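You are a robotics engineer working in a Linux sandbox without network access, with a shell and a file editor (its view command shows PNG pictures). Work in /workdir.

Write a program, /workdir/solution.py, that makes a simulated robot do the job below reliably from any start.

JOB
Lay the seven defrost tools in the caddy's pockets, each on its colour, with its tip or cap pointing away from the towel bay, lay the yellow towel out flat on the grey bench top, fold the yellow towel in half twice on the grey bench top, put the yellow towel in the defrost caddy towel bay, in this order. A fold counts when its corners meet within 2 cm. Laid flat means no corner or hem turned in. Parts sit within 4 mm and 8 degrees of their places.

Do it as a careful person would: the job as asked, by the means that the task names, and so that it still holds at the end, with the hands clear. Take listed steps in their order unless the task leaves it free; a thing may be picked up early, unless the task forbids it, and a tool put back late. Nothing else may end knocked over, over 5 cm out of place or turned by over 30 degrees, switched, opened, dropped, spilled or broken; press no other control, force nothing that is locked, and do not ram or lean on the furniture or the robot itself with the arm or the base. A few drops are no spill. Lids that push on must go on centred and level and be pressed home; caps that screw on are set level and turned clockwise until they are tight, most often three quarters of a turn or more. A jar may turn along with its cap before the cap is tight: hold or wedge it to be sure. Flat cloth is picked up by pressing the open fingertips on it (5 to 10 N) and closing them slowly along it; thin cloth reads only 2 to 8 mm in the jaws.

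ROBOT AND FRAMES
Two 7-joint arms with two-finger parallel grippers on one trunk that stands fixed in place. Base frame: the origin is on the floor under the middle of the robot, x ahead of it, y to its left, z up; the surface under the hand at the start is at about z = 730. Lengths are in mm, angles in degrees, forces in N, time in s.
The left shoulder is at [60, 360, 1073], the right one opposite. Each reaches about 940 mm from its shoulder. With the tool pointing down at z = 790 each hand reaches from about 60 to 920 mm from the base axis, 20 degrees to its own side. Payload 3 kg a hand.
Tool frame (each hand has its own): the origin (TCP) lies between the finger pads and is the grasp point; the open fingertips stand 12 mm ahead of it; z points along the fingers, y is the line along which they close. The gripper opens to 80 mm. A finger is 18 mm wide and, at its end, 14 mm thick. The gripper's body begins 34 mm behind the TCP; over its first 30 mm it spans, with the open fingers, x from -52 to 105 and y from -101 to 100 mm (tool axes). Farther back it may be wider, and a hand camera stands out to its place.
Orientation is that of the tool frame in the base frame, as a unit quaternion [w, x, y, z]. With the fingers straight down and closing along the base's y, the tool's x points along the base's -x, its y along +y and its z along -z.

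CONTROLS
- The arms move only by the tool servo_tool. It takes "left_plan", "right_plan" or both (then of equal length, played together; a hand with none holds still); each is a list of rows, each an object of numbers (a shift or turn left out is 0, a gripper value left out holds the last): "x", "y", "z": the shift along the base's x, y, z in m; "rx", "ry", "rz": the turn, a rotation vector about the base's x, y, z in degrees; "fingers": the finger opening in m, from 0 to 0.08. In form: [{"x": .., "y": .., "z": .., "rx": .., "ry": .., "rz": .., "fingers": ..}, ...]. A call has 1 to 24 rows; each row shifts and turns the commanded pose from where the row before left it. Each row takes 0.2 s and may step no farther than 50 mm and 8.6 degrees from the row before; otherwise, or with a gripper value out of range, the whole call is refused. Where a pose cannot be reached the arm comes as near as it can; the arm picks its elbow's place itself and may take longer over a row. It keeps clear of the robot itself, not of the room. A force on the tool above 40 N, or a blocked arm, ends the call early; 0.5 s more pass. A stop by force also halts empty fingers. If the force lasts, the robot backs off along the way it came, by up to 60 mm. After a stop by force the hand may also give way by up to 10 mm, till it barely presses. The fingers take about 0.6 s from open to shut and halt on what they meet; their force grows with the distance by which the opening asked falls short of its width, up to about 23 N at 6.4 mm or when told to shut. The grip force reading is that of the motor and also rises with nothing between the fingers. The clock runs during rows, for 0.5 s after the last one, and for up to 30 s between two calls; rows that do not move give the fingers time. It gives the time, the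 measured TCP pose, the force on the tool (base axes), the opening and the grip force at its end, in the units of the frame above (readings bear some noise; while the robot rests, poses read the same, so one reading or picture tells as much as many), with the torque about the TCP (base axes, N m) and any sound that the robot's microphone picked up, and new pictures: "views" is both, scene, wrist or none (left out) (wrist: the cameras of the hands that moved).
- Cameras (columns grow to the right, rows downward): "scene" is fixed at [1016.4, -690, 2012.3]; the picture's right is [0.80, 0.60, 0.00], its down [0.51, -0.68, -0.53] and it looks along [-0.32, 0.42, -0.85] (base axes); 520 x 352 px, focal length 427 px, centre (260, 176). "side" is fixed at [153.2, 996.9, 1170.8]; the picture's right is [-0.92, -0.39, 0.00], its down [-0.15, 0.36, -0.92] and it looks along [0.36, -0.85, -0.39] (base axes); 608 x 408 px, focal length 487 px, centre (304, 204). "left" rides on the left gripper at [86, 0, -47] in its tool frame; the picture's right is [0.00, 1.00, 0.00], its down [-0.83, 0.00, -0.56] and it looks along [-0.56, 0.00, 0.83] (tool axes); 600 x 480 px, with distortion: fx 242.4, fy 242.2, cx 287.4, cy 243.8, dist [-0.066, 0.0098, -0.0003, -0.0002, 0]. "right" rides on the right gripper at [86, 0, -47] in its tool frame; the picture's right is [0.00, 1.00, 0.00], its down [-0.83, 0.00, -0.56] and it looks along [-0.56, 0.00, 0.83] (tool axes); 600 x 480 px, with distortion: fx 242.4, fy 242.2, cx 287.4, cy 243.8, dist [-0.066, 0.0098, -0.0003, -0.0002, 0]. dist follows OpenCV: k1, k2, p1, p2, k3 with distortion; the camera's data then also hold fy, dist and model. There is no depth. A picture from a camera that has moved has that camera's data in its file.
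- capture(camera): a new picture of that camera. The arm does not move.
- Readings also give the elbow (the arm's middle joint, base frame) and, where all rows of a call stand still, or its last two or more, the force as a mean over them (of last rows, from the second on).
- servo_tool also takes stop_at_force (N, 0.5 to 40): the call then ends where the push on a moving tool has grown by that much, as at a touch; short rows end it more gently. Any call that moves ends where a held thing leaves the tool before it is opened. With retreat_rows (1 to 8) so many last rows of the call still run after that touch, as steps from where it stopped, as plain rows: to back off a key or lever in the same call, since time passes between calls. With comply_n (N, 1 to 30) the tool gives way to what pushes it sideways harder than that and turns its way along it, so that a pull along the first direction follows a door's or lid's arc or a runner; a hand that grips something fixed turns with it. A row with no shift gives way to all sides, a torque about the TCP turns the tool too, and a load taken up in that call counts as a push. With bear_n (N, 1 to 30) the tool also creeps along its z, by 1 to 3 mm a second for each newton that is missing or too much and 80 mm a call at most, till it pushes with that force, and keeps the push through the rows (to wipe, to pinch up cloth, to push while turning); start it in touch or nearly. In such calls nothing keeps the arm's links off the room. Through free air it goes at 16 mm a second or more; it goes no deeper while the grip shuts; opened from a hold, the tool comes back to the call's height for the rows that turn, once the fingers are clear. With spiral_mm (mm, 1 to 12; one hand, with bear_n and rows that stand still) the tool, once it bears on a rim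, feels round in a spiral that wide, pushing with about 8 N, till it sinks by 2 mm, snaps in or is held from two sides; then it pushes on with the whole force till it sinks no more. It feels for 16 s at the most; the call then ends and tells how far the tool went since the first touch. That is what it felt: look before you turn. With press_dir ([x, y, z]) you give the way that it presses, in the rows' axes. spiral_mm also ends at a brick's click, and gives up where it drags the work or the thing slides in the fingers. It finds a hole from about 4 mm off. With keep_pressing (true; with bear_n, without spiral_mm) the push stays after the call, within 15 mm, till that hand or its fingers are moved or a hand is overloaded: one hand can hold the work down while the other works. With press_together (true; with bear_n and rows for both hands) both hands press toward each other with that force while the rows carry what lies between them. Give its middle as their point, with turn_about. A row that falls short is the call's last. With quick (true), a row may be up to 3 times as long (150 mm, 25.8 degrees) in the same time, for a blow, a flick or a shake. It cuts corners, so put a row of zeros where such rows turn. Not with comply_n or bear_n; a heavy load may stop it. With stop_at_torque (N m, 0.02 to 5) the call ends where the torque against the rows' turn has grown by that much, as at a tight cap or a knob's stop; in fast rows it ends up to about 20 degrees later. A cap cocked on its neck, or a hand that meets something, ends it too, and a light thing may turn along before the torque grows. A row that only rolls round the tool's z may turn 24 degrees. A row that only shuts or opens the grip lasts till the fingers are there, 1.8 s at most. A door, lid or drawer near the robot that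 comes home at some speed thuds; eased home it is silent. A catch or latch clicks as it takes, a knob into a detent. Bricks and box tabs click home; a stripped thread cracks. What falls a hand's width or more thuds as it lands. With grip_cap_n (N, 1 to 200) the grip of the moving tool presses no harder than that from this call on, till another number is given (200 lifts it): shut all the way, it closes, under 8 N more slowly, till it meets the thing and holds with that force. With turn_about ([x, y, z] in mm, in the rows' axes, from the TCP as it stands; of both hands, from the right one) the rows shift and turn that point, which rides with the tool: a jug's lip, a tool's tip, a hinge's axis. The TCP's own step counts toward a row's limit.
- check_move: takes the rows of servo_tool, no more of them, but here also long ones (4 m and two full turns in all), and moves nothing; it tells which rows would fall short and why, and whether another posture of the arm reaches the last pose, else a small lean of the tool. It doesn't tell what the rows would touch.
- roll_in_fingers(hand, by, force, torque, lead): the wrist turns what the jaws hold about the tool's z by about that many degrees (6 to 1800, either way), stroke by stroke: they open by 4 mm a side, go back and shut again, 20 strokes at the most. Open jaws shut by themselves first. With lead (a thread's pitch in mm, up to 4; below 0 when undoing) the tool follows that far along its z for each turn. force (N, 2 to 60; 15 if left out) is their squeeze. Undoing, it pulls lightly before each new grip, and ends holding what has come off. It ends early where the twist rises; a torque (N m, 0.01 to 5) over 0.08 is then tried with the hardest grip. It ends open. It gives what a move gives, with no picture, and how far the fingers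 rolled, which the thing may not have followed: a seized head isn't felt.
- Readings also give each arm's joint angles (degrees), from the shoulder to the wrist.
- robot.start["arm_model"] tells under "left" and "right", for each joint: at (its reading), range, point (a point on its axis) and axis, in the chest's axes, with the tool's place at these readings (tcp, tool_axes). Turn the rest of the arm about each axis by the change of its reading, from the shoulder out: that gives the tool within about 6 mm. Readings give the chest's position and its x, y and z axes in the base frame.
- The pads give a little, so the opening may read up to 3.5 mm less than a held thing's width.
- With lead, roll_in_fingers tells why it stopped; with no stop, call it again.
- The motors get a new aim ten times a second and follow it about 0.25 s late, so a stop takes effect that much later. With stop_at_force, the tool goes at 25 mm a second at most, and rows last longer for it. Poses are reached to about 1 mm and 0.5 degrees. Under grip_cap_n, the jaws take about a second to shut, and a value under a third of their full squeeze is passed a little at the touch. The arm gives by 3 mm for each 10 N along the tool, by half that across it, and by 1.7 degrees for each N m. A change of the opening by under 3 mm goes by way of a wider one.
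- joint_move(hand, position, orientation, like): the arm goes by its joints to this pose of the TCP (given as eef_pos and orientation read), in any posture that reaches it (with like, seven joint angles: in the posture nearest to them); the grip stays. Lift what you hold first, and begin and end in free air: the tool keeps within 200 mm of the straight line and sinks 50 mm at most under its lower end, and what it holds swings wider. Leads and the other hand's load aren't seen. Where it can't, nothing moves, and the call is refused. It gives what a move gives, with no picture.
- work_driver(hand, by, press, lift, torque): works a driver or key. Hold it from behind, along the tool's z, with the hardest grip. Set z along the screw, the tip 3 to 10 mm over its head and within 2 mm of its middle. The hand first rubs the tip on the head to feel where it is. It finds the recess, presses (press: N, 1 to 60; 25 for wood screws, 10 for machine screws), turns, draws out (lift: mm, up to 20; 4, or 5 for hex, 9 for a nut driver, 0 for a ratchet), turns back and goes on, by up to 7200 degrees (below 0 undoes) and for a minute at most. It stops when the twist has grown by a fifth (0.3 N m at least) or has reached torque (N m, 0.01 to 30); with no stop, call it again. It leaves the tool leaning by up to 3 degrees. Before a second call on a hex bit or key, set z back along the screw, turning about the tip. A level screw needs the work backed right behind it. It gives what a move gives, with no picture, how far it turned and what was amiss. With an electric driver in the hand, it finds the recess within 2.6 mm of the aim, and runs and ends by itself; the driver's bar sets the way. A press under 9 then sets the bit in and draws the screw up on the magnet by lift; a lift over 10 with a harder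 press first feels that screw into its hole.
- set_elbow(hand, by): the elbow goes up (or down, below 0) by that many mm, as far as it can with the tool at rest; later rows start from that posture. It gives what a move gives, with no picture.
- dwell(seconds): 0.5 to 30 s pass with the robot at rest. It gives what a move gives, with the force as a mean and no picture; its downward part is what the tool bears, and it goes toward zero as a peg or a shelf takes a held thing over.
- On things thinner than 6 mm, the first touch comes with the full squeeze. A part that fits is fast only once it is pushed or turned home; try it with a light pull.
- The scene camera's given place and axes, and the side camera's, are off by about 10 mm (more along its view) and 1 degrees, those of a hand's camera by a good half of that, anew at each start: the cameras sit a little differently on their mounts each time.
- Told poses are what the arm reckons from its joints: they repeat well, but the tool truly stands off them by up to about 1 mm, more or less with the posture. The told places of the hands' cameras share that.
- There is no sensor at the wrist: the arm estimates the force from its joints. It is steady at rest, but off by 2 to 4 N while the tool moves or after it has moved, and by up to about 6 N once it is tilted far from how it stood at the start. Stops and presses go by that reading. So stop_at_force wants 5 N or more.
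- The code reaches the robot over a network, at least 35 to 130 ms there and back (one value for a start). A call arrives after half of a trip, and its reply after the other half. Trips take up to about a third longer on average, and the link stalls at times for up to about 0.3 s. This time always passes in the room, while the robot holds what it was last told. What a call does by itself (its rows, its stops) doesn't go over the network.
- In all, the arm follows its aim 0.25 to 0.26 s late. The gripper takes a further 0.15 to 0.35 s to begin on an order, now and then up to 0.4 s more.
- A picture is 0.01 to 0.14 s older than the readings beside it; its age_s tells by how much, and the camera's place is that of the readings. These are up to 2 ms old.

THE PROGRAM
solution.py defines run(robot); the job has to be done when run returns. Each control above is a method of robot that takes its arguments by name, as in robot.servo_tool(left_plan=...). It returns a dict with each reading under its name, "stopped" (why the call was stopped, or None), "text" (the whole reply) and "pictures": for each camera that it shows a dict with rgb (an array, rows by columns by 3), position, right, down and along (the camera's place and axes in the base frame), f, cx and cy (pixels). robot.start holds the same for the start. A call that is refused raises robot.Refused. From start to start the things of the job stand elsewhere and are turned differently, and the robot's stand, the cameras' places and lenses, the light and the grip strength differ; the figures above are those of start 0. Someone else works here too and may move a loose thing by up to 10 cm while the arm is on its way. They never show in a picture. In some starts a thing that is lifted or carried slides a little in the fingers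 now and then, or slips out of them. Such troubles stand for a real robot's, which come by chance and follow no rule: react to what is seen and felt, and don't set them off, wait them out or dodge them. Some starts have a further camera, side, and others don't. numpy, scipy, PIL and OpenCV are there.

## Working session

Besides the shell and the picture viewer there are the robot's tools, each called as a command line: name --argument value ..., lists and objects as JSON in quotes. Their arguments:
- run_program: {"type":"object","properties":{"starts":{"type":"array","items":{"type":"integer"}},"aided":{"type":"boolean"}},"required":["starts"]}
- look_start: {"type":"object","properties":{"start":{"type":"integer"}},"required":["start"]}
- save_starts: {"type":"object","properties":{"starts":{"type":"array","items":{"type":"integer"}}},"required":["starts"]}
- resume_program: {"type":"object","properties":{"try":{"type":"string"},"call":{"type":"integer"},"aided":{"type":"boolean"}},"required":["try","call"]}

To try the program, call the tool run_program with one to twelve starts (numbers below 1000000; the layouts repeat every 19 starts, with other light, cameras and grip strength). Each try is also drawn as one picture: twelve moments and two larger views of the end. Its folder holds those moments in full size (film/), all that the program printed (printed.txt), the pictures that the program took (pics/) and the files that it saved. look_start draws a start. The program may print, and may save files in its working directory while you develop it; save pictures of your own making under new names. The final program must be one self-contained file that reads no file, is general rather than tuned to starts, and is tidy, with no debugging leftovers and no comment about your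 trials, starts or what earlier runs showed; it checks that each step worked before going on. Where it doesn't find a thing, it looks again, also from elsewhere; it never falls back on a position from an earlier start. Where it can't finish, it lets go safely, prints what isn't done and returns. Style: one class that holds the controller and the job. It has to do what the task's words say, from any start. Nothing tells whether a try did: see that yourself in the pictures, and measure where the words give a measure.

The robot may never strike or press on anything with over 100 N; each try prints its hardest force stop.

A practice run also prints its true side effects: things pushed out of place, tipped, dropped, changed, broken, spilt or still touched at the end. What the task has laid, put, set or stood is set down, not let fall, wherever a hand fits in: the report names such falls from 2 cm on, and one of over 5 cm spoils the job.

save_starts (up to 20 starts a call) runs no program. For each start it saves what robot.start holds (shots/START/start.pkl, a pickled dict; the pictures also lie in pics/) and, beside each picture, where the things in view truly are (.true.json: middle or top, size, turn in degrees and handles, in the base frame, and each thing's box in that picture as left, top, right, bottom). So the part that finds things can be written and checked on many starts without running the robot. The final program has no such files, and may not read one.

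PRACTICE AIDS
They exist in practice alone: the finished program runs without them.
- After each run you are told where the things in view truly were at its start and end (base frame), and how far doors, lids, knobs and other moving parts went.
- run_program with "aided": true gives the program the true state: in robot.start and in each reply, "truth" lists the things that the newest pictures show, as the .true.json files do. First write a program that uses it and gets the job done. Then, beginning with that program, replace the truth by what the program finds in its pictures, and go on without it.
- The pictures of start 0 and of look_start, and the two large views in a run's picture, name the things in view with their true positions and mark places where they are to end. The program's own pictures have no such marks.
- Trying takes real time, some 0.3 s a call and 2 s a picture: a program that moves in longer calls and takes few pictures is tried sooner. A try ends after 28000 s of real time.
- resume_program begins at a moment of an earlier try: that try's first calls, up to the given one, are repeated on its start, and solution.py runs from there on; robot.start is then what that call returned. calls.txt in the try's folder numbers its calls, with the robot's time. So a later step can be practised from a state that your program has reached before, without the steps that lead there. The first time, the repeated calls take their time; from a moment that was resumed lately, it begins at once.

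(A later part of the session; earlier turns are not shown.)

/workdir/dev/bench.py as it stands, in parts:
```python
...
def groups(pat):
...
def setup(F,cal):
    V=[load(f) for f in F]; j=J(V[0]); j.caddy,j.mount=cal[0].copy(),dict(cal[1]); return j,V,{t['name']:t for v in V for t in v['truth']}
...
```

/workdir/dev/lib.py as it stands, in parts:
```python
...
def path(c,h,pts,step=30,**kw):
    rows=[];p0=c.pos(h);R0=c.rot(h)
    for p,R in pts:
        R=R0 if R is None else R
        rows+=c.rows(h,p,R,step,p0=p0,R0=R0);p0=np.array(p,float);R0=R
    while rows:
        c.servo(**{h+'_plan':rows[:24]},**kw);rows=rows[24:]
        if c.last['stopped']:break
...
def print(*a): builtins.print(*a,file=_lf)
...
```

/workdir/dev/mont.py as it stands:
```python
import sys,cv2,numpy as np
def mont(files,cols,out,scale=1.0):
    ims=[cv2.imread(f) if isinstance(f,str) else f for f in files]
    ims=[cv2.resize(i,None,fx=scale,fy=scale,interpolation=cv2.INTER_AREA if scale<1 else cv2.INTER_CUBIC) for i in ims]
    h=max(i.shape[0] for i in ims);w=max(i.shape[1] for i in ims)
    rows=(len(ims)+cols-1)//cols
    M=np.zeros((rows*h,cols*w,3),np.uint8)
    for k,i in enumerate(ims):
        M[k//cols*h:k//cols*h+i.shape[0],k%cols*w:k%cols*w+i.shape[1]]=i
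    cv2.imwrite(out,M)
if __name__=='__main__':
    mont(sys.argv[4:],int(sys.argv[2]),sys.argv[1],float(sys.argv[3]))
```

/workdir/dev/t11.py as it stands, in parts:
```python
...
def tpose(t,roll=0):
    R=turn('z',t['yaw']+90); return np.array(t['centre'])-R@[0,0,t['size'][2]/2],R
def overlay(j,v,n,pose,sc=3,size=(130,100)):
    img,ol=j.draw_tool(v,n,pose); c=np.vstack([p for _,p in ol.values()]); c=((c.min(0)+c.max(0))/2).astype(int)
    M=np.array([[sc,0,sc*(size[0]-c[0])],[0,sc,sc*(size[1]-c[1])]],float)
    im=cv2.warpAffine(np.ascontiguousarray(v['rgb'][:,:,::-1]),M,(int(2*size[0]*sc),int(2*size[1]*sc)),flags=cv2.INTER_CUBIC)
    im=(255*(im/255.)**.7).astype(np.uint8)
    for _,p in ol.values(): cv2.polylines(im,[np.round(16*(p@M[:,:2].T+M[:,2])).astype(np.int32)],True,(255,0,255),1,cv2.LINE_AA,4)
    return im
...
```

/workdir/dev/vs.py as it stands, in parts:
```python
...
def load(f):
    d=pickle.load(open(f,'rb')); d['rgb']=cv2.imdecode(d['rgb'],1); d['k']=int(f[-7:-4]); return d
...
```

```bash
cd /workdir/dev; cat fold.py; cat e4.py; cat e2.py; cat bench.py; cat t7.py t11.py vs.py
```

```text
    # ---------------------------------------------------- folding the towel

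    def towel_corners(self, towel):
        """The corners of a rectangular towel: near left, near right, far left, far right."""
        box, _, _ = self.rectangle_of(towel)
        found = [corner["at"] for corner in towel["corners"]]
        places = []
        for ideal in box:
            nearest = min(found, key=lambda place: np.linalg.norm(place - ideal), default=ideal)
            places.append(nearest if np.linalg.norm(nearest - ideal) < 25.0 else ideal)
        places.sort(key=lambda place: place[0])
        return np.array(sorted(places[:2], key=lambda place: -place[1]) + sorted(places[2:], key=lambda place: -place[1]))

    def corner_shift(self, hand, expected, layers):
        """How far a corner of the part that lies on the bench has been dragged, as this hand's camera sees it."""
        outline, _ = self.towel_outline(self.photograph(hand), BENCH + CLOTH * layers)
        shifts = [corner["at"] - expected for corner in ([] if outline is None else self.corners_of(outline))
                  if abs(corner["angle"] - 90.0) < 25.0]
        shift = min(shifts, key=np.linalg.norm, default=None)
        return shift if shift is not None and np.linalg.norm(shift) < 45.0 else None

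    def lay_over(self, targets, layers, drag):
        """Carries the held hem in a slack arch and lays it down. Each target is (xy, yaw, the corner that it meets)."""
        low = BENCH + TIP + 2 * layers * CLOTH + 5.0
        starts = {hand: self.position(hand)[:2] for hand in targets}
        yaws = {hand: heading(-self.rotation(hand)[:, 0]) for hand in targets}

        def arch(hand, end, marks):
            way, spin = end - starts[hand], wrap(targets[hand][1] - yaws[hand])
            return [(at(starts[hand] + ahead * way, low + up * np.linalg.norm(way)), down(yaws[hand] + spin * ahead))
                    for ahead, up in marks]

        ends = {hand: xy + drag * unit(starts[hand] - xy) for hand, (xy, _, _) in targets.items()}
        self.carry({hand: arch(hand, ends[hand], self.p["arch"][:4]) for hand in targets}, step=22.0, settle=1)
        for hand, (xy, _, corner) in targets.items():
            shift = self.corner_shift(hand, corner, layers)
            ends[hand] = ends[hand] if shift is None else xy + shift
        self.carry({hand: arch(hand, ends[hand], self.p["arch"][4:]) for hand in targets}, step=18.0, settle=1)
        self.let_go(list(targets), 70.0)

    def fold_lengthwise(self, towel):
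        """First fold: both hands lay the near hem on the far one."""
        corners = self.towel_corners(towel)
        grips, targets = {}, {}
        for index, hand in enumerate(HANDS):
            near, far = corners[index], corners[2 + index]
            way, along, far_along = unit(far - near), unit(corners[1 - index] - near), unit(corners[3 - index] - far)
            grips[hand] = (near + HEM_GRIP[0] * way + HEM_GRIP[1] * along, heading(along), way)
            targets[hand] = (far - self.p["b"] * way + HEM_GRIP[1] * far_along, heading(far_along), far)
        self.hop("right", at(grips["right"][0], BENCH + 150.0), down(grips["right"][1]), tolerance=60.0)
        self.take(grips, 44.0)
        self.lay_over(targets, 1, 14.0)
        self.park("left")
        return self.find_towel((corners.mean(0) + corners[2:].mean(0)) / 2, 300.0, 2)

    def fold_across(self, towel):
        """Second fold: the right hand lays the end that is farther from the caddy on the other."""
        corners = self.towel_corners(towel)
        hem, far_hem = unit(corners[1] - corners[3]), unit(corners[0] - corners[2])
        inward, far_inward = toward(heading(hem) - 90.0), toward(heading(far_hem) + 90.0)
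        grip = (corners[3] + 65.0 * hem + self.p["a2"] * inward, heading(-hem), inward)
        if self.pinch({"right": grip}, self.p["w2"], 2, 11.0, self.p["roll"]) or self.opening("right") < 6.5:
            raise Trouble("both layers could not be pinched")
        target = corners[2] + 65.0 * far_hem + self.p["b2"] * far_inward
        self.lay_over({"right": (target, heading(-far_hem), corners[2])}, 2, 20.0)
        return self.find_towel((corners.mean(0) + corners[[0, 2]].mean(0)) / 2, 260.0, 4)

    def put_in_bay(self, towel):
        """Lifts the folded towel by a ridge along its middle, lowers it into the bay and smooths the ridge out."""
        corners = self.towel_corners(towel)
        yaw = heading(corners[[1, 3]].mean(0) - corners[[0, 2]].mean(0))
        self.park("right")
        if self.pinch({"left": (corners.mean(0), yaw, toward(yaw + 90.0))}, 60.0, 4, 22.0) or self.opening("left") < 11.0:
            raise Trouble("the folded towel could not be pinched")
        bay, rotation = self.in_caddy(BAY_CENTRE), down(self.caddy[2] - 90.0)
        self.carry({"left": [(at(self.position("left"), BENCH + 175.0), down(yaw)), (at(bay, BENCH + 175.0), rotation),
                             (at(bay, BAY_FLOOR + 90.0), rotation)]}, settle=1)
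        self.carry({"left": [(at(bay, BAY_FLOOR + 32.0), rotation)]}, step=10.0)
        self.press(["left"], self.p["n3"])
        self.servo(left_plan=[{"fingers": opening} for opening in (0.03, 0.05, 0.07)], bear_n=self.p["n3"])
        self.let_go(["left"], 70.0)
from harness import *
from e3 import nextvar
def spread4(j):
    c=np.array(j.tw()[0]); return c.tolist(),(c.max(0)-c.min(0)).tolist()
def snap(j,tag):
    j.robot.capture(camera='scene'); j.say(tag,*spread4(j),j.position('left').round(),j.opening('left'))
def tr(j,t,axis='x',off=30.,w=60.,n=22.,tilt=0.,n3=0.,low=30.,hang=105.,pat=True):
    c=j.towel_corners(t); m=c.mean(0); snap(j,'before')
    along=unit(c[[0,2]].mean(0)-c[[1,3]].mean(0)); out=toward(heading(along)-90) if axis=='x' else along
    yaw=heading(out)-90; j.park('right')
    j.pinch({'left':(m-off*out,yaw,out)},w,4,n)
    bay=j.in_caddy(BAY_CENTRE); o=toward(j.caddy[2]+(0 if axis=='x' else 90)); R=down(heading(o)-90); Rt=turn(np.cross(at(o,0),UP),-tilt)@R
    half=75. if axis=='x' else 100.; end=bay-off*o; first=bay+(half-5)*o
    j.carry({'left':[(at(j.position('left')[:2]+(half+off)*.3*out,BENCH+30+.6*hang),down(yaw)),(at(j.position('left')[:2]+(half+off)*.6*out,BENCH+hang+90),down(yaw)),(at(first,BENCH+hang+90),Rt)]},settle=2)
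    snap(j,'hang'); j.move('right',at(bay+(-60,-330),BENCH+150),down(80.,-25.),tolerance=80.) if axis=='x' else None
    j.carry({'left':[(at(first,BAY_FLOOR+hang+12),Rt),(at(first+.55*(end-first),BAY_FLOOR+low+.5*(hang-low)),Rt)]},step=15.)
    j.tag='land'; j.photograph('right' if axis=='x' else 'left')
    j.carry({'left':[(at(end,BAY_FLOOR+low+8),Rt),(at(end,BAY_FLOOR+low),R)]},step=15.)
    snap(j,'down')
    if n3:
        j.press(['left'],n3); j.servo(left_plan=[{'fingers':x} for x in (.03,.05,.07)],bear_n=n3)
    j.let_go(['left'],70.); snap(j,'let'); j.tag='bay'; j.look('left',bay,260.)
def go(robot,run,V,e=(570.,-100.)):
    j=Dev(robot); j.recall(run); v=nextvar(V); log('VARIANT',v)
    guard(lambda:tr(j,j.find_towel(e,300.,4),**v))
from harness import *
def go(robot):
    j=Dev(robot); j.most=9
    def f():
        j.calibrate(); b=j.robot.truth['defrost caddy towel bay']; log('true caddy',b['top'][0]+72,b['top'][1])
        t=j.lay_flat((680.,-380.)); j.say('FLAT')
        t=j.fold_lengthwise(t); j.say('ONCE'); t=j.fold_across(t); j.say('FOLDED'); j.put_in_bay(t); j.tag='bay'; j.look('left',j.in_caddy((-72,0)),260.); j.say('BAY',j.tw())
    guard(f)
from t13 import *
from t11 import tpose
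import job,os
def groups(pat):
    for r in sorted(glob.glob(pat)):
        F=sorted(glob.glob(r+'/v/*.pkl')); tags=[pickle.load(open(f,'rb'))['tag'] for f in F]
        cf=r+'/cal2.pkl'
        if not os.path.exists(cf):
            V=[load(f) for f in F[:11]]; j=J(V[0]); j.caddy,j.mount=pickle.load(open(r+'/cal.pkl','rb')); j.fit_pockets(V,POCKETS,HANDS,(3.,2.,2.)); pickle.dump((j.caddy,j.mount),open(cf,'wb'))
        cal=pickle.load(open(cf,'rb')); k=11; seen=set()
        while k<len(F):
            t=tags[k]; n={'sur':4,'ins':2,'che':2}.get(t[:3],1)
            if t not in seen and tags[k:k+n]==[t]*n:
                seen.add(t); yield r,k,t,F[k:k+n],cal
            k+=n
def setup(F,cal):
    V=[load(f) for f in F]; j=J(V[0]); j.caddy,j.mount=cal[0].copy(),dict(cal[1]); return j,V,{t['name']:t for v in V for t in v['truth']}
def errs(j,n,p,t):
    y=rpy(p[1]); return np.array([*(j.middle_of(n,p)-t['centre']),wrap(y[0]-t['yaw']-90) if t['tilt']<60 else 0,angle_between(p[1][:,2],UP)-t['tilt']])
if __name__=='__main__':
  mode=sys.argv[2]; E={}; SC={}
  for r,k,tag,F,cal in groups(sys.argv[1]):
    if not tag.startswith(mode): continue
    j,V,T=setup(F,cal)
    for n in (SEARCH_ORDER if mode=='sur' else [tag.split(' ',1)[1]]):
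        if n not in T: continue
        t=T[n]
        if mode=='sur': p=j.find_tool(V,n,j.in_caddy((0,300))-(360,260),(720.,520.))
        elif mode=='ins':
            j.tools={o:tpose(T[o]) for o in SHAPES if o in T and o!=n}; p=j.find_tool(V,n,np.array(t['centre'][:2])-150,(300.,300.))
        else: p,s=j.fit_tool(V,n,j.home(n),(6.,4.,3.,2.),spread=(6.,6.,4.,3.,4.,4.))
        if p is None: print(r[5:],k,n,'NONE',t['centre']); continue
        j.tools[n]=p; e=errs(j,n,p,t); sc=(j.fit_tool(V,n,p,(2.,))[1],j.colour_match(V,n,p)[1])
        if np.abs(e[:3]).max()>3.5 or abs(e[3])>4 or abs(e[4])>12 or (mode=='che' and not j.is_home(n)): print(r[5:],k,n,e,rpy(p[1]),'T%d'%t['tilt'],'%.2f %.2f'%sc)
        else: E.setdefault(n,[]).append(e); SC.setdefault(n,[]).append(sc)
  for n in E: print('%-18s'%n,len(E[n]),np.mean(E[n],0),np.std(E[n],0),'share',(100*np.min(SC[n],0)).round(),(100*np.mean(SC[n],0)).round())
import sys,pickle,glob,numpy as np,re
sys.path.insert(0,'/workdir/dev')
from job import *
from vs import load
class R: start={}
def J(d):
    j=DefrostJob(R); j.caddy=d['caddy']; j.mount[d['hand']]=d['mount']; return j
def towel(j,d,layers=1):
    o,w=j.towel_outline(d,BENCH+4*layers)
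    return {"outline":o,"corners":j.corners_of(o),"area":cross2(o,np.roll(o,-1,0)).sum()/2,"view":d,"centre":(o.min(0)+o.max(0))/2}
if __name__=='__main__':
  for r in sorted(glob.glob(sys.argv[1])):
    L=open(r+'/log.txt').read(); done=[]; out=[]
    for m in re.finditer(r'\[(\d+) c.*\] (DRAW|TURN|SPREAD)(.*)',L):
        k=int(m[1])-1; d=load(f'{r}/v/{k:03d}.pkl'); j=J(d); t=towel(j,d)
        was={'DRAW':'draw','TURN':'ear'}.get(m[2],'hem' if '280.0' in m[3] else 'diagonal')
        n,a=j.next_cloth_step(t,done); done.append(was); out.append(f'{k}:{was[:3]}'+('' if n==was else '>'+n.upper()))
    print(r[5:],*out)
import sys,pickle,time
sys.path.insert(0,'/workdir/dev')
from t2 import *
def tpose(t,roll=0):
    R=turn('z',t['yaw']+90); return np.array(t['centre'])-R@[0,0,t['size'][2]/2],R
def overlay(j,v,n,pose,sc=3,size=(130,100)):
    img,ol=j.draw_tool(v,n,pose); c=np.vstack([p for _,p in ol.values()]); c=((c.min(0)+c.max(0))/2).astype(int)
    M=np.array([[sc,0,sc*(size[0]-c[0])],[0,sc,sc*(size[1]-c[1])]],float)
    im=cv2.warpAffine(np.ascontiguousarray(v['rgb'][:,:,::-1]),M,(int(2*size[0]*sc),int(2*size[1]*sc)),flags=cv2.INTER_CUBIC)
    im=(255*(im/255.)**.7).astype(np.uint8)
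    for _,p in ol.values(): cv2.polylines(im,[np.round(16*(p@M[:,:2].T+M[:,2])).astype(np.int32)],True,(255,0,255),1,cv2.LINE_AA,4)
    return im
def rpy(R): return Rotation.from_matrix(R).as_euler('ZYX',degrees=True)
np.set_printoptions(precision=1,suppress=True,linewidth=200)
if __name__=='__main__':
  L=pickle.load(open('runs/004_start1/log.pkl','rb'))
  cad,mount=pickle.load(open('dev/cal1.pkl','rb'))
  N=['frost scraper','seal brush','de-icer spray','drain bung','door wedge','probe thermometer','seal wax stick']
  ims=[]
  for k,n in enumerate(N):
    j=old(L[0])[0]; j.mount=mount; V=[old(L[10+4*k+i])[1] for i in range(4)]
    t=[t for t in L[10+4*k]['truth'] if t['name']==n][0]; p0=tpose(t)
    j.fit_tool(V,n,p0); t0=time.time(); p,s=j.fit_tool(V,n,p0)
    print(n,p[0]+p[1]@[0,0,t['size'][2]/2]-t['centre'],rpy(p0[1].T@p[1]),round(s,2),j.colour_match(V,n,p),time.time()-t0)
    ims+=[overlay(j,v,n,p,1.9,(125,72)) for v in V]
  mont(ims,4,'dev/m1.png',1)
"""vs.py 'glob' 'filter-expr on list V' cols scale [crop]"""
import sys,pickle,cv2,numpy as np,glob
sys.path.insert(0,'/workdir/dev')
from mont import mont
def load(f):
    d=pickle.load(open(f,'rb')); d['rgb']=cv2.imdecode(d['rgb'],1); d['k']=int(f[-7:-4]); return d
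if __name__=='__main__':
    cols=int(sys.argv[3]); sc=float(sys.argv[4]); crop=eval(sys.argv[5]) if len(sys.argv)>5 else None; ims=[]
    for r in sorted(glob.glob(sys.argv[1])):
        V=sorted(glob.glob(r+'/v/*.pkl')); T=lambda tag:[f for f in V if tag in pickle.load(open(f,'rb'))['tag']]
        sel=eval(sys.argv[2])
        for f in sel:
            d=load(f); im=np.ascontiguousarray(d['rgb'][:,:,::-1])
            if crop: im=np.ascontiguousarray(im[crop[1]:crop[3],crop[0]:crop[2]])
            cv2.putText(im,f"{r.split('start')[-1]}:{d['k']} {d['tag']}",(3,int(12/sc)),0,.4/sc,(0,255,255),max(1,int(1/sc))); ims.append(im)
        if len(glob.glob(sys.argv[1]))>1:
            while len(ims)%cols: ims.append(np.zeros((8,8,3),np.uint8))
    mont(ims,cols,'/workdir/dev/m1.png',sc)
```

```bash
cd /workdir/dev; grep -n "def take" -B3 -A14 cloth.py; cat t13.py | head -30; cd ..; python3 - <<'E'
import sys; sys.path.insert(0,'dev')
from bench import *
for r,k,tag,F,cal in groups('runs/027_start19'):
    j,V,T=setup(F,cal)
    print(k,tag)
    if tag=='survey':
        for n,t in T.items(): print(n,{a:b for a,b in t.items() if a not in('name','box')})
E
```

```text
128-        self.travel({hand: [(self.position(hand) + 14.0 * UP, None)] for hand in grips}, step=7.0, fingers=0.0, settle=1)
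129-        return [hand for hand in grips if not 1.0 < self.opening(hand) < 30.0]
130-
131:    def take(self, grips, width=46.0):
132-        """Pinches a single layer with each of these hands, trying again farther in where a hand got nothing."""
133-        missing = list(grips)
134-        for deeper, newtons in ((0.0, 8.0), (4.0, 9.0), (10.0, 10.0)):
135-            missing = self.pinch({hand: (xy + deeper * inward, yaw, inward) for hand, (xy, yaw, inward) in grips.items()
136-                                  if hand in missing}, width, 1, newtons)
137-            if not missing:
138-                return
139-        raise Trouble("the towel could not be pinched")
140-
141-    def carry(self, paths, step=28.0, **options):
142-        """Moves hands that hold the cloth, leaning them where the reach needs it and keeping their bodies off the bench."""
143-        def pose(hand, place, rotation):
144-            rotation = self.within_reach(hand, place, rotation)
145-            body = np.array([(x, y, -34.0) for x in (-52.0, 105.0) for y in (-100.0, 100.0)]) @ rotation[2]
import sys,pickle,glob,time
sys.path.insert(0,'/workdir/dev')
from t7 import *
from t11 import rpy,overlay
def err(pose,t):
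    if pose is None: return 'NONE'
    c=pose[0]+pose[1][:,2]*t['size'][2]/2; y=rpy(pose[1])
    return '%s y%.0f p%.0f r%.0f T%d'%(c-t['centre'],wrap(y[0]-t['yaw']-90),y[1],y[2],t['tilt'])
if __name__=='__main__':
  for r in sorted(glob.glob(sys.argv[1])):
    c,m=pickle.load(open(r+'/cal.pkl','rb')); V=[load(f'{r}/v/{k:03d}.pkl') for k in (0,2,4,5)]
    j=J(V[0]); j.caddy=c; j.mount=m; T={t['name']:t for v in V for t in v['truth']}; t0=time.time(); out=[]
    for n in SEARCH_ORDER:
        p=j.find_tool(V,n,c[:2]+(-360,40),(720.,520.))
        if p is not None: j.tools[n]=p
        if n in T:
            e=err(p,T[n]); 
            if p is None or np.linalg.norm(p[0]+p[1][:,2]*T[n]['size'][2]/2-T[n]['centre'])>4 or abs(wrap(rpy(p[1])[0]-T[n]['yaw']-90))>5 or abs(rpy(p[1])[2])>30: out.append(n+' '+e+' at %s'%np.array(T[n]['centre']))
    print(r,'%.1f s'%(time.time()-t0),*out,sep='\n    ' if out else ' ')
    for n in j.tools: j.plan_grip(n)
11 survey
frost scraper {'centre': [599.0, 486.0, 748.0], 'size': [40.0, 120.0, 20.0], 'yaw': -26.0, 'tilt': 0, 'foot_top_z': [738.0, 758.0]}
seal brush {'centre': [326.0, 402.0, 739.0], 'size': [18.0, 120.0, 30.0], 'yaw': 167.0, 'tilt': 90, 'foot_top_z': [730.0, 748.0]}
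de-icer spray {'centre': [448.0, 415.0, 749.0], 'size': [34.0, 100.0, 22.0], 'yaw': 0.0, 'tilt': 0, 'foot_top_z': [738.0, 760.0]}
drain bung {'centre': [346.0, 532.0, 741.0], 'size': [22.0, 60.0, 22.0], 'yaw': 14.0, 'tilt': 0, 'foot_top_z': [730.0, 752.0]}
door wedge {'centre': [517.0, 375.0, 750.0], 'size': [22.0, 50.0, 24.0], 'yaw': 163.0, 'tilt': 0, 'foot_top_z': [738.0, 762.0]}
probe thermometer {'centre': [678.0, 415.0, 748.0], 'size': [28.0, 110.0, 20.0], 'yaw': 0.0, 'tilt': 0, 'foot_top_z': [738.0, 758.0]}
seal wax stick {'centre': [502.0, 492.0, 748.0], 'size': [24.0, 80.0, 20.0], 'yaw': 165.0, 'tilt': 12, 'foot_top_z': [729.0, 766.0]}
yellow towel {'centre': [744.0, -425.0, 758.0], 'corners': [[680.0, -487.0, 738.0], [787.0, -548.0, 733.0], [774.0, -313.0, 733.0], [692.0, -334.0, 736.0]], 'top_z': 825.0, 'own_corners': [[692.0, -334.0, 736.0], [745.0, -450.0, 733.0], [787.0, -548.0, 733.0], [691.0, -367.0, 760.0]], 'lies_open': 0.19}
grey bench top {'top': [725.0, -275.0, 730.0], 'size': [2010.0, 830.0], 'yaw': -90.0}
defrost caddy towel bay {'top': [463.0, 170.0, 734.0], 'size': [252.0, 190.0], 'yaw': -90.0}
tool board {'centre': [535.0, 415.0, 734.0], 'size': [160.0, 350.0, 8.0], 'yaw': -90.0, 'tilt': 0, 'foot_top_z': [730.0, 738.0]}
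defrost caddy {'centre': [535.0, 170.0, 742.0], 'size': [270.0, 350.0, 24.0], 'yaw': -90.0, 'tilt': 0, 'foot_top_z': [730.0, 754.0]}
leaflet {'centre': [843.0, 115.0, 863.0], 'size': [420.0, 193.0, 265.0], 'yaw': -90.0, 'tilt': 0, 'foot_top_z': [730.0, 995.0]}
15 ins door wedge
17 hover door wedge
18 held door wedge
19 check door wedge
21 ins drain bung
23 hover drain bung
24 held drain bung
25 check drain bung
35 ins de-icer spray
37 hover de-icer spray
38 held de-icer spray
39 check de-icer spray
41 ins probe thermometer
43 hover probe thermometer
44 held probe thermometer
45 check probe thermometer
47 ins seal wax stick
49 hover seal wax stick
50 held seal wax stick
51 check seal wax stick
53 ins frost scraper
55 hover frost scraper
56 held frost scraper
57 check frost scraper
59 ins seal brush
61 hover seal brush
```

```bash
cd /workdir; (time python3 dev/bench.py 'runs/027_*' ins) > /tmp/ins.txt 2>&1 & (time python3 dev/bench.py 'runs/027_*' sur) > /tmp/sur.txt 2>&1; wait; cat /tmp/ins.txt /tmp/sur.txt
```

```text
027_start19 59 seal brush [ 6.6 -1.3  0.7  0.  88.6] [-97.    0.5 178.7] T90 0.66 0.86
027_start23 55 seal brush [-41.9  -2.4  -3.7 179.6  68.8] [-178.4    0.1  -68.8] T0 0.81 0.92
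027_start24 49 seal brush [ -27.9  -33.2  -10.3 -178.8    0.4] [-129.8    5.5    5. ] T7 0.50 0.75
027_start25 23 de-icer spray NONE [436.0, 515.0, 746.0]
027_start25 29 probe thermometer [ 1.4  0.7  0.7  4.2 -0.8] [-60.8  -8.2  -0.6] T9 0.53 0.87
027_start25 44 seal brush [-0.4 -0.4 -6.  -0.2  1.1] [-88.2   1.    0.3] T0 0.57 0.72
027_start26 47 seal brush [ -42.3   -2.6   -5.3 -179.6    1.1] [-175.6    0.     1.1] T0 0.76 0.92
027_start28 21 drain bung NONE [443.0, 604.0, 741.0]
027_start28 89 seal brush [-1.3 -0.1 -6.   0.1 10.1] [-151.9    0.6  -10.1] T0 0.60 0.85
027_start30 52 seal brush [ 0.9 -0.  -6.1 -0.5  1.4] [126.5   6.6  -6.6] T8 0.63 0.85
027_start32 58 seal brush [-0.2 -0.4 -9.3  0.5  3.6] [93.5  3.6 -0.1] T0 0.66 0.86
027_start34 89 seal brush [-0.5 -0.3 -9.2  0.6  3. ] [86.6  3.   0.6] T0 0.70 0.86
027_start35 24 drain bung NONE [670.0, 385.0, 749.0]
027_start35 53 seal brush [ -1.5  -0.8 -10.5   1.6   5.7] [90.6  3.9  4.1] T0 0.68 0.86
027_start36 39 seal brush [-1.3  5.6 -9.3  2.3  9.8] [98.3  9.8  0.5] T0 0.53 0.86
027_start37 89 seal brush [-0.5 -0.2 -6.7  0.3  2.4] [88.3  2.4 -0.1] T0 0.62 0.83
door wedge         11 [-0.1  0.2 -0.   0.3 -0.3] [0.6 0.5 0.6 1.1 3.1] share [75. 79.] [90. 91.]
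drain bung         9 [-0.1  0.1  1.2  0.2  2. ] [0.5 0.5 0.3 0.4 1.7] share [72. 69.] [79. 84.]
de-icer spray      11 [-0.3  0.2  0.4 -0.1  1.4] [0.5 0.5 0.3 0.3 1.1] share [71. 79.] [80. 87.]
probe thermometer  11 [ 0.   0.1  0.6 -0.2  0.9] [0.5 0.4 0.2 0.4 1. ] share [65. 76.] [80. 90.]
seal wax stick     12 [-0.2  0.2 -0.2  0.   1.9] [0.6 0.4 0.6 0.3 3.9] share [74. 75.] [82. 93.]
frost scraper      5 [-0.5  0.6  0.3 -0.1  1.6] [1.2 0.3 0.9 0.2 1.7] share [77. 90.] [87. 96.]

real	0m21.992s
user	0m21.345s
sys	0m0.338s
027_start19 11 seal brush NONE [326.0, 402.0, 739.0]
027_start23 11 seal brush [ 249.3 -230.8   -8.7   -4.1   64.4] [-2.1  3.3 64.4] T0 0.88 0.87
027_start23 11 frost scraper [-1.2  0.2  3.6 -0.7  1.9] [90.3  1.2 -1.6] T0 0.80 0.89
027_start23 11 door wedge [-57.5 239.1   0.5  40.9 -10.1] [-88.1  -2.8   0.6] T13 0.46 0.77
027_start24 11 de-icer spray [ -2.   -0.1  -0.9  -0.8 159.8] [  92.2    9.7 -172.6] T8 0.81 0.86
027_start24 11 seal brush [ 293.7 -181.4   -9.5  130.5   59.4] [179.5  -0.9 -66.4] T7 0.81 0.88
027_start25 11 seal brush [ -4.6  -0.8 -11.   -4.   12.5] [-92.    5.7 -11.1] T0 0.59 0.82
027_start25 11 frost scraper [-2.3  0.4  6.  -1.   8.1] [87.   3.8 -7.1] T0 0.75 0.89
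027_start25 11 drain bung NONE [274.0, 360.0, 741.0]
027_start26 11 seal brush [-0.5  0.7 -5.9  0.8  1.2] [ 4.8  1.1 -0.4] T0 0.77 0.85
027_start26 11 door wedge NONE [336.0, 295.0, 750.0]
027_start26 11 drain bung [ 496.9 -141.3   10.8 -110.5   81.9] [ 85.5 -19.4  90.9] T9 0.42 0.90
027_start28 11 seal brush [-1.9 -0.2 -6.  -0.3  0.7] [-152.3    0.4   -0.5] T0 0.80 0.84
027_start28 11 frost scraper [-2.8  1.7  5.9 -0.9  3.8] [86.1  2.5 -2.8] T0 0.69 0.72
027_start28 11 drain bung NONE [443.0, 604.0, 741.0]
027_start30 11 seal wax stick [  0.2  -0.8  -1.6   0.2 -24.8] [-5.8  0.7 -1. ] T26 0.73 0.94
027_start30 11 seal brush NONE [447.0, 418.0, 750.0]
027_start32 11 seal brush [-2.6 -0.  -7.4  2.9  8.7] [95.9  2.2  8.5] T0 0.57 0.87
027_start34 11 de-icer spray NONE [450.0, 423.0, 745.0]
027_start34 11 seal brush [-0.8  0.1 -8.2  0.6  2.2] [86.6  2.2  0.4] T0 0.77 0.83
027_start35 11 seal brush [ 0.5 -0.7 -7.7  0.1  2.1] [89.1  2.1  0.3] T0 0.69 0.67
027_start35 11 door wedge [ -0.3  -0.6  -1.4   5.8 -21.2] [139.8  -1.3   2.4] T24 0.77 0.91
027_start36 11 seal wax stick NONE [381.0, 373.0, 740.0]
027_start36 11 seal brush [ -1.   -0.2 -10.2   0.9   2.7] [96.9  2.7  0.4] T0 0.65 0.78
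027_start36 11 frost scraper [-1.   1.5  5.1 -0.6  5.6] [89.4  2.5 -5. ] T0 0.80 0.97
027_start36 11 drain bung [ -0.4   0.1   1.8   0.  -88.1] [165.9   1.3  -1.4] T90 0.74 0.66
027_start37 11 seal brush NONE [331.0, 458.0, 745.0]
probe thermometer  12 [-0.   0.   0.1  0.1  0.4] [0.5 0.5 0.7 0.8 1.8] share [74. 79.] [85. 91.]
de-icer spray      10 [-0.4  0.2  0.6 -0.3  2.8] [0.4 0.6 0.6 0.6 1.5] share [66. 78.] [82. 89.]
seal wax stick     10 [-0.3  0.1 -0.1 -0.   2.3] [0.6 0.5 0.6 0.4 1.8] share [77. 81.] [86. 92.]
frost scraper      8 [-0.2  0.1  0.7 -0.2  2.3] [0.8 0.6 1.5 0.4 1.3] share [80. 88.] [86. 95.]
door wedge         9 [-0.1  0.2  0.1  0.1  1.8] [0.8 0.7 0.9 0.3 1.5] share [75. 78.] [89. 86.]
drain bung         8 [-0.   0.2  0.5  0.3  2.4] [0.5 0.5 0.5 0.6 1.2] share [72. 47.] [84. 80.]

real	0m54.703s
user	0m52.751s
sys	0m1.362s
```

```bash
cd /workdir; cat > dev/t18.py <<'E'
from bench import *
from mont import mont
ims=[]
for r,k,tag,F,cal in groups('runs/027_*'):
    if tag=='ins seal brush':
        j,V,T=setup(F,cal); t=T['seal brush']; print(r,t['centre'],t['yaw'],t['tilt'],t['foot_top_z'])
        if r[-2:] in('19','23','24','26','32','35'):
          for v in V: ims.append(overlay(j,v,'seal brush',tpose(t),2.2,(110,100)))
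mont(ims,4,'dev/m1.png',1)
E
python3 dev/t18.py
```

```text
runs/027_start19 [326.0, 402.0, 739.0] 167.0 90 [730.0, 748.0]
runs/027_start23 [485.0, 459.0, 753.0] -88.0 0 [738.0, 768.0]
runs/027_start24 [340.0, 407.0, 750.0] -41.0 7 [729.0, 771.0]
runs/027_start25 [330.0, 485.0, 753.0] -178.0 0 [738.0, 768.0]
runs/027_start26 [393.0, 512.0, 745.0] -86.0 0 [730.0, 760.0]
runs/027_start28 [581.0, 626.0, 745.0] 118.0 0 [730.0, 760.0]
runs/027_start30 [447.0, 418.0, 750.0] 37.0 8 [729.0, 772.0]
runs/027_start32 [444.0, 364.0, 753.0] 3.0 0 [738.0, 768.0]
runs/027_start34 [496.0, 427.0, 753.0] -4.0 0 [738.0, 768.0]
runs/027_start35 [593.0, 383.0, 753.0] -1.0 0 [738.0, 768.0]
runs/027_start36 [429.0, 402.0, 753.0] 6.0 0 [738.0, 768.0]
runs/027_start37 [331.0, 458.0, 745.0] -2.0 0 [730.0, 760.0]
```

View /workdir/dev/m1.png

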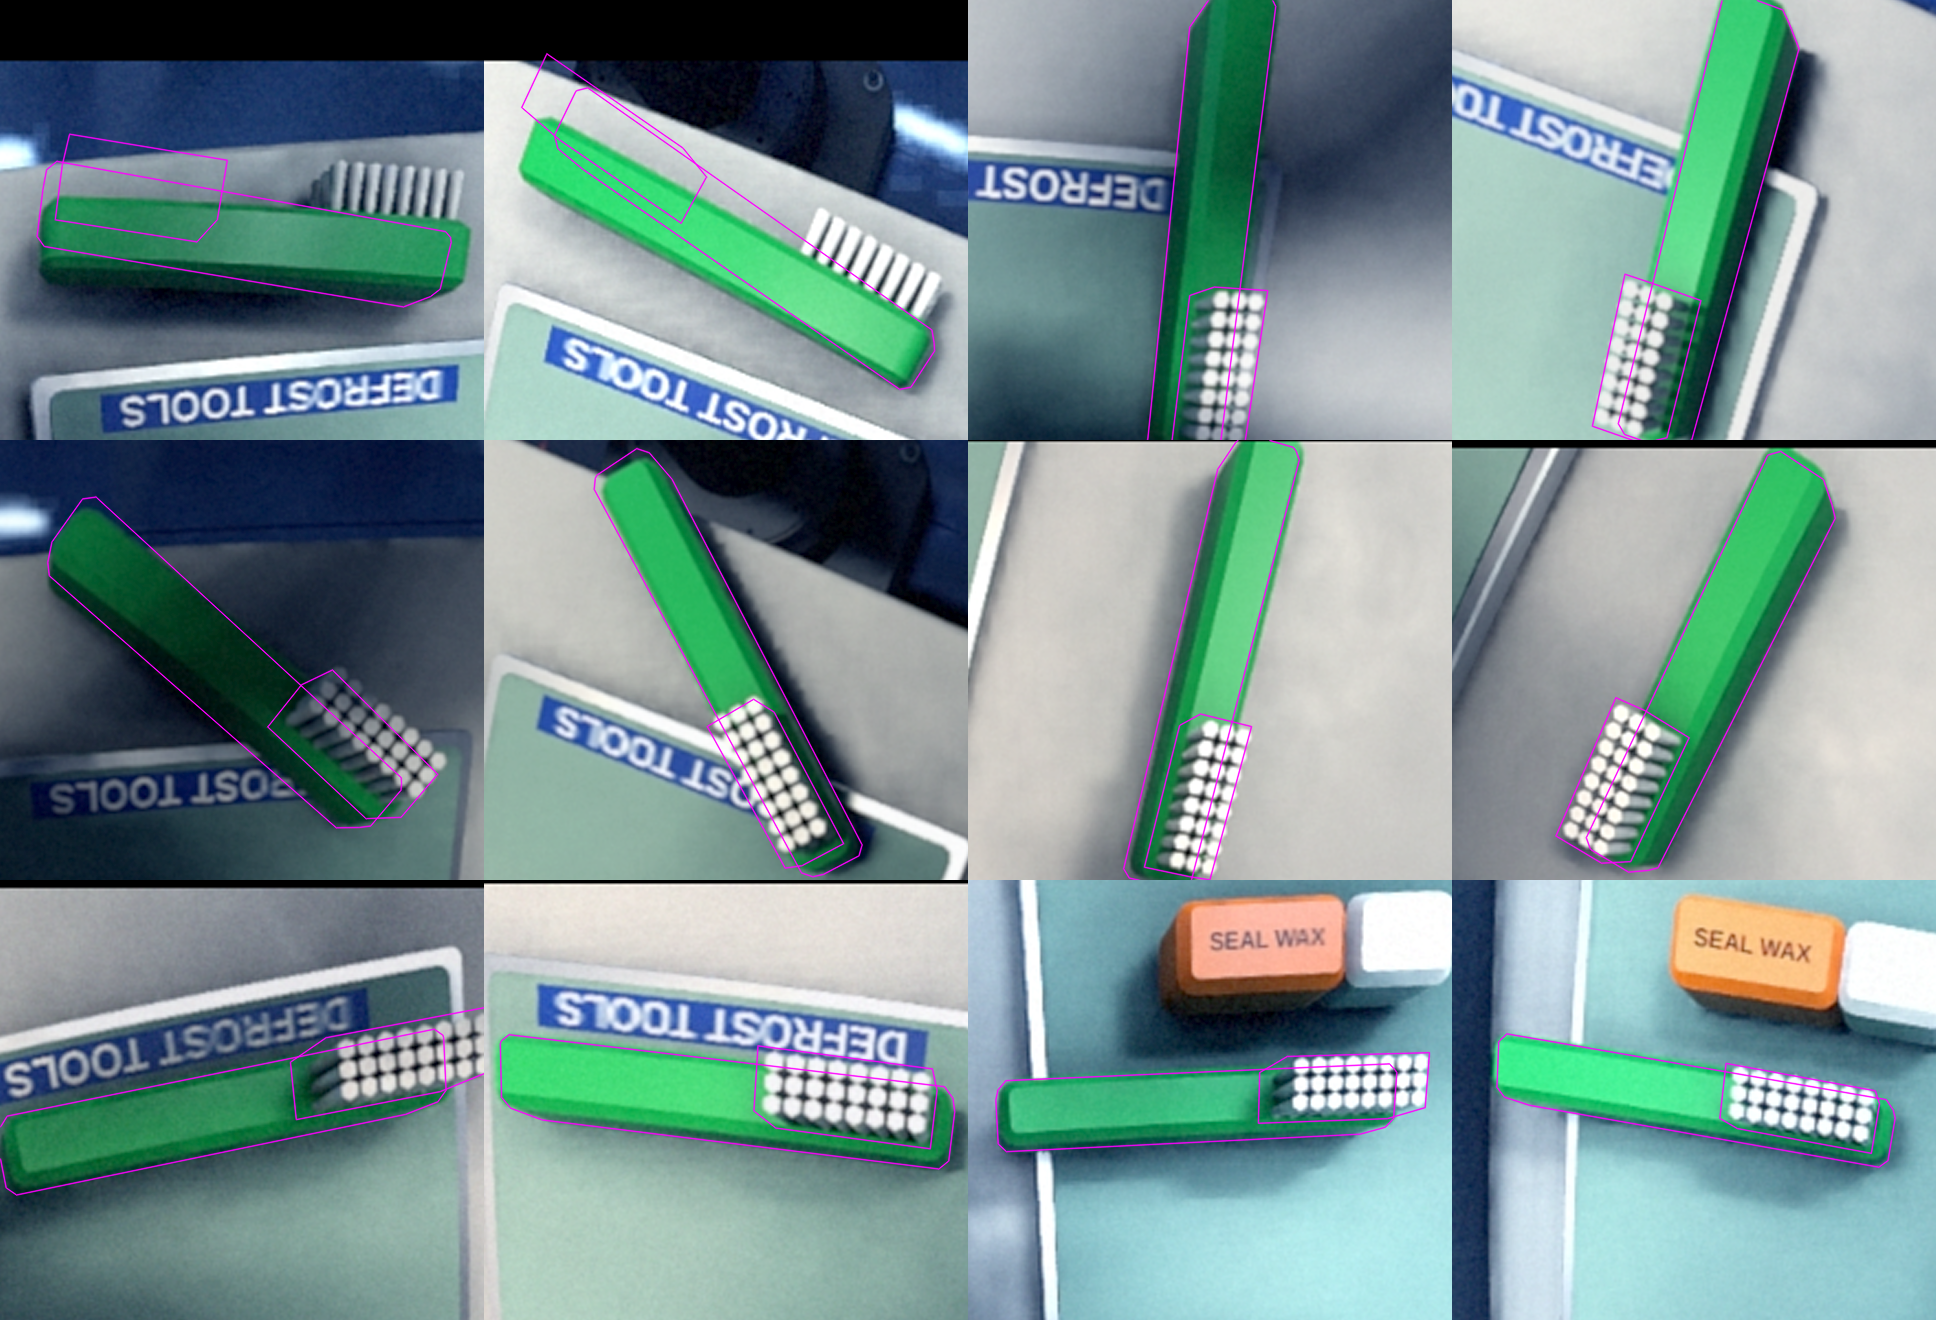

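```bash
cd /workdir; cat > dev/t18.py <<'E'
from bench import *
from mont import mont
ims=[]
for r,k,tag,F,cal in groups('runs/027_*'):
    if tag=='survey' and r[-2:] in sys.argv[1:]:
        j,V,T=setup(F,cal)
        for v in V:
            im=np.ascontiguousarray(v['rgb'][:,:,::-1]); im=(255*(im/255.)**.7).astype(np.uint8)
            ims.append(im)
mont(ims,4,'dev/m1.png',.8)
E
python3 dev/t18.py 25 26 28 34 36
```

```text
(no output)
```

View /workdir/dev/m1.png

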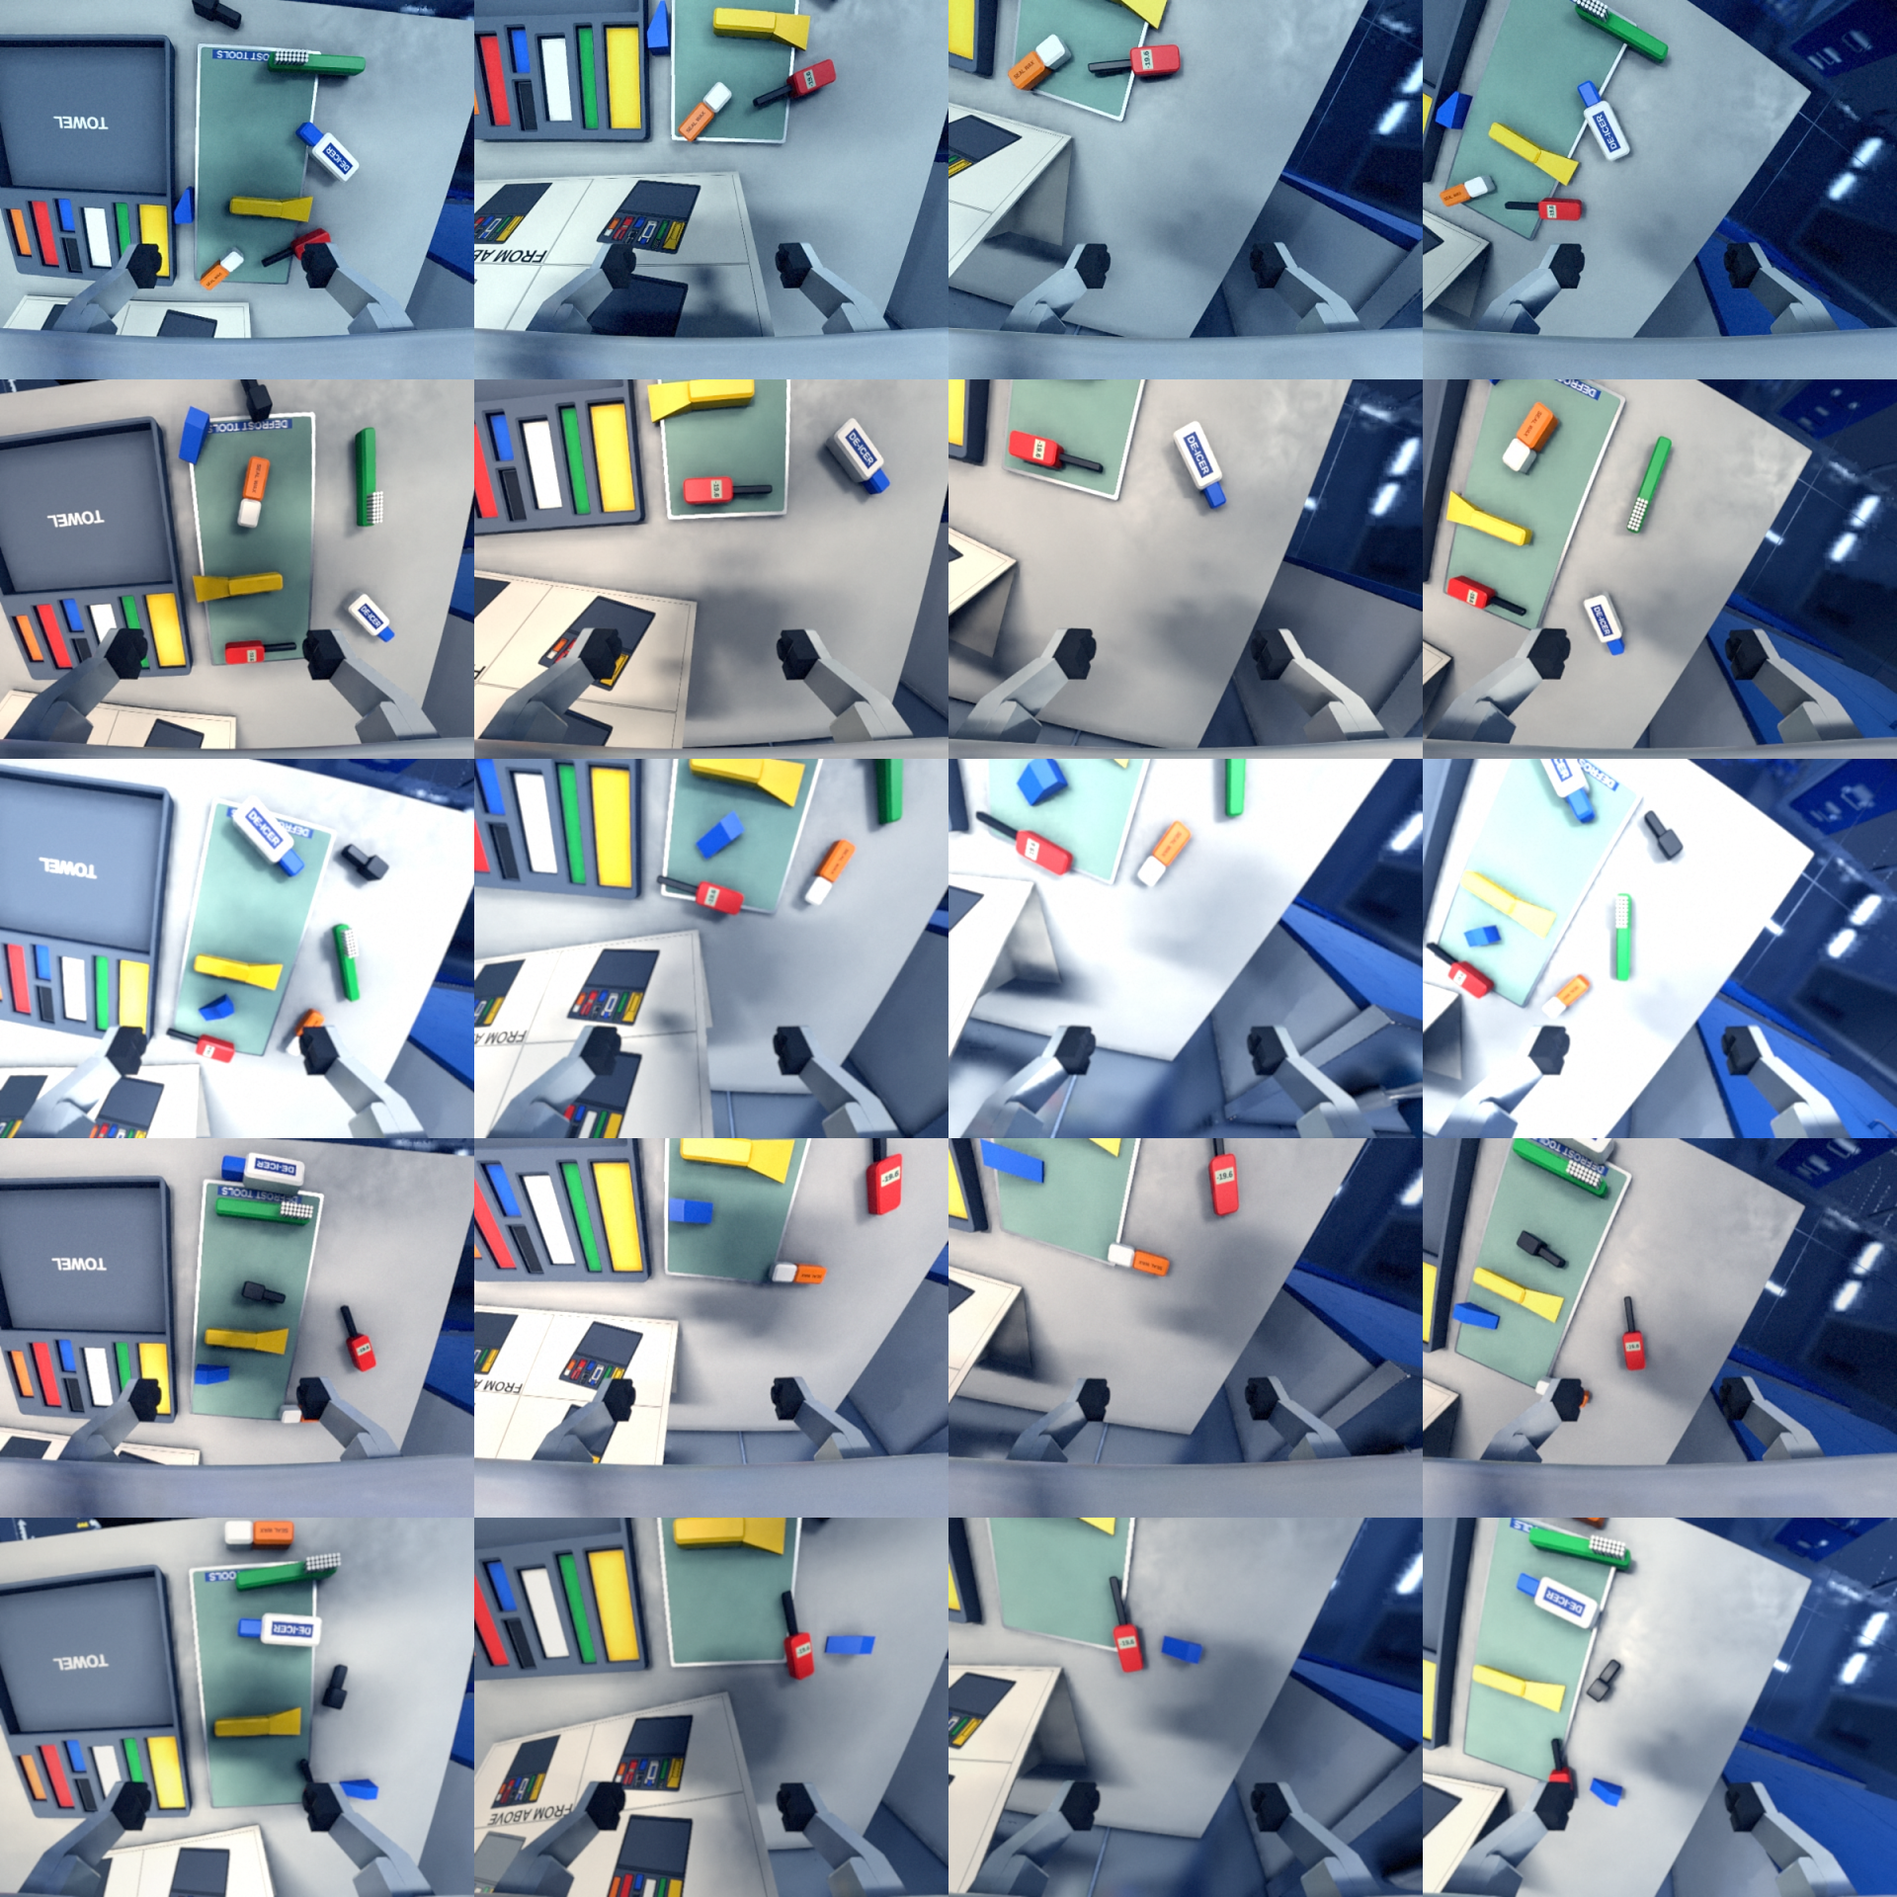

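```bash
cd /workdir; python3 - <<'E'
import pickle,glob,numpy as np
for r in sorted(glob.glob('runs/0[12]*_start*')):
    last={}; out=[]
    for f in sorted(glob.glob(r+'/v/*.pkl')):
        d=pickle.load(open(f,'rb'))
        for t in d.get('truth') or []:
            c=np.array(t.get('centre',t.get('top'))); n=t['name']
            if n in last and np.linalg.norm(c-last[n])>4 and not (n in d['tag'] and d['tag'][:4] in('held','chec')) and (n!='yellow towel' or d['tag']=='cal' or r[5:8]=='027'): out.append((f[-7:-4],d['tag'],n,(c-last[n]).tolist()))
            last[n]=c
    if out: print(r,*out,sep='\n   ')
E
cat runs/027_start32/printed.txt | head; ls runs/027_start32
```

```text
runs/027_start19
   ('065', 'ins seal brush', 'seal brush', [-11.0, 1.0, 0.0])
runs/027_start24
   ('072', 'survey', 'leaflet', [3.0, -3.0, 0.0])
runs/027_start25
   ('035', 'ins seal wax stick', 'leaflet', [9.0, 1.0, 0.0])
   ('038', 'ins seal wax stick', 'seal wax stick', [-212.0, -210.0, -4.0])
runs/027_start28
   ('080', 'held probe thermometer', 'leaflet', [5.0, 0.0, 0.0])
   ('091', 'hover seal brush', 'seal brush', [73.0, 0.0, 0.0])
runs/027_start30
   ('033', 'hover de-icer spray', 'de-icer spray', [-18.0, 24.0, 0.0])
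   ('055', 'ins seal brush', 'seal brush', [118.0, -248.0, -1.0])
runs/027_start32
   ('040', 'ins seal wax stick', 'seal wax stick', [3.0, 11.0, 0.0])
runs/027_start35
   ('018', 'ins door wedge', 'door wedge', [7.0, -351.0, 1.0])
runs/027_start37
   ('081', 'check probe thermometer', 'door wedge', [-1.0, 4.0, 0.0])
cal.pkl
cal2.pkl
calls.txt
film
film.png
log.txt
pics
printed.txt
solution.py
v
```

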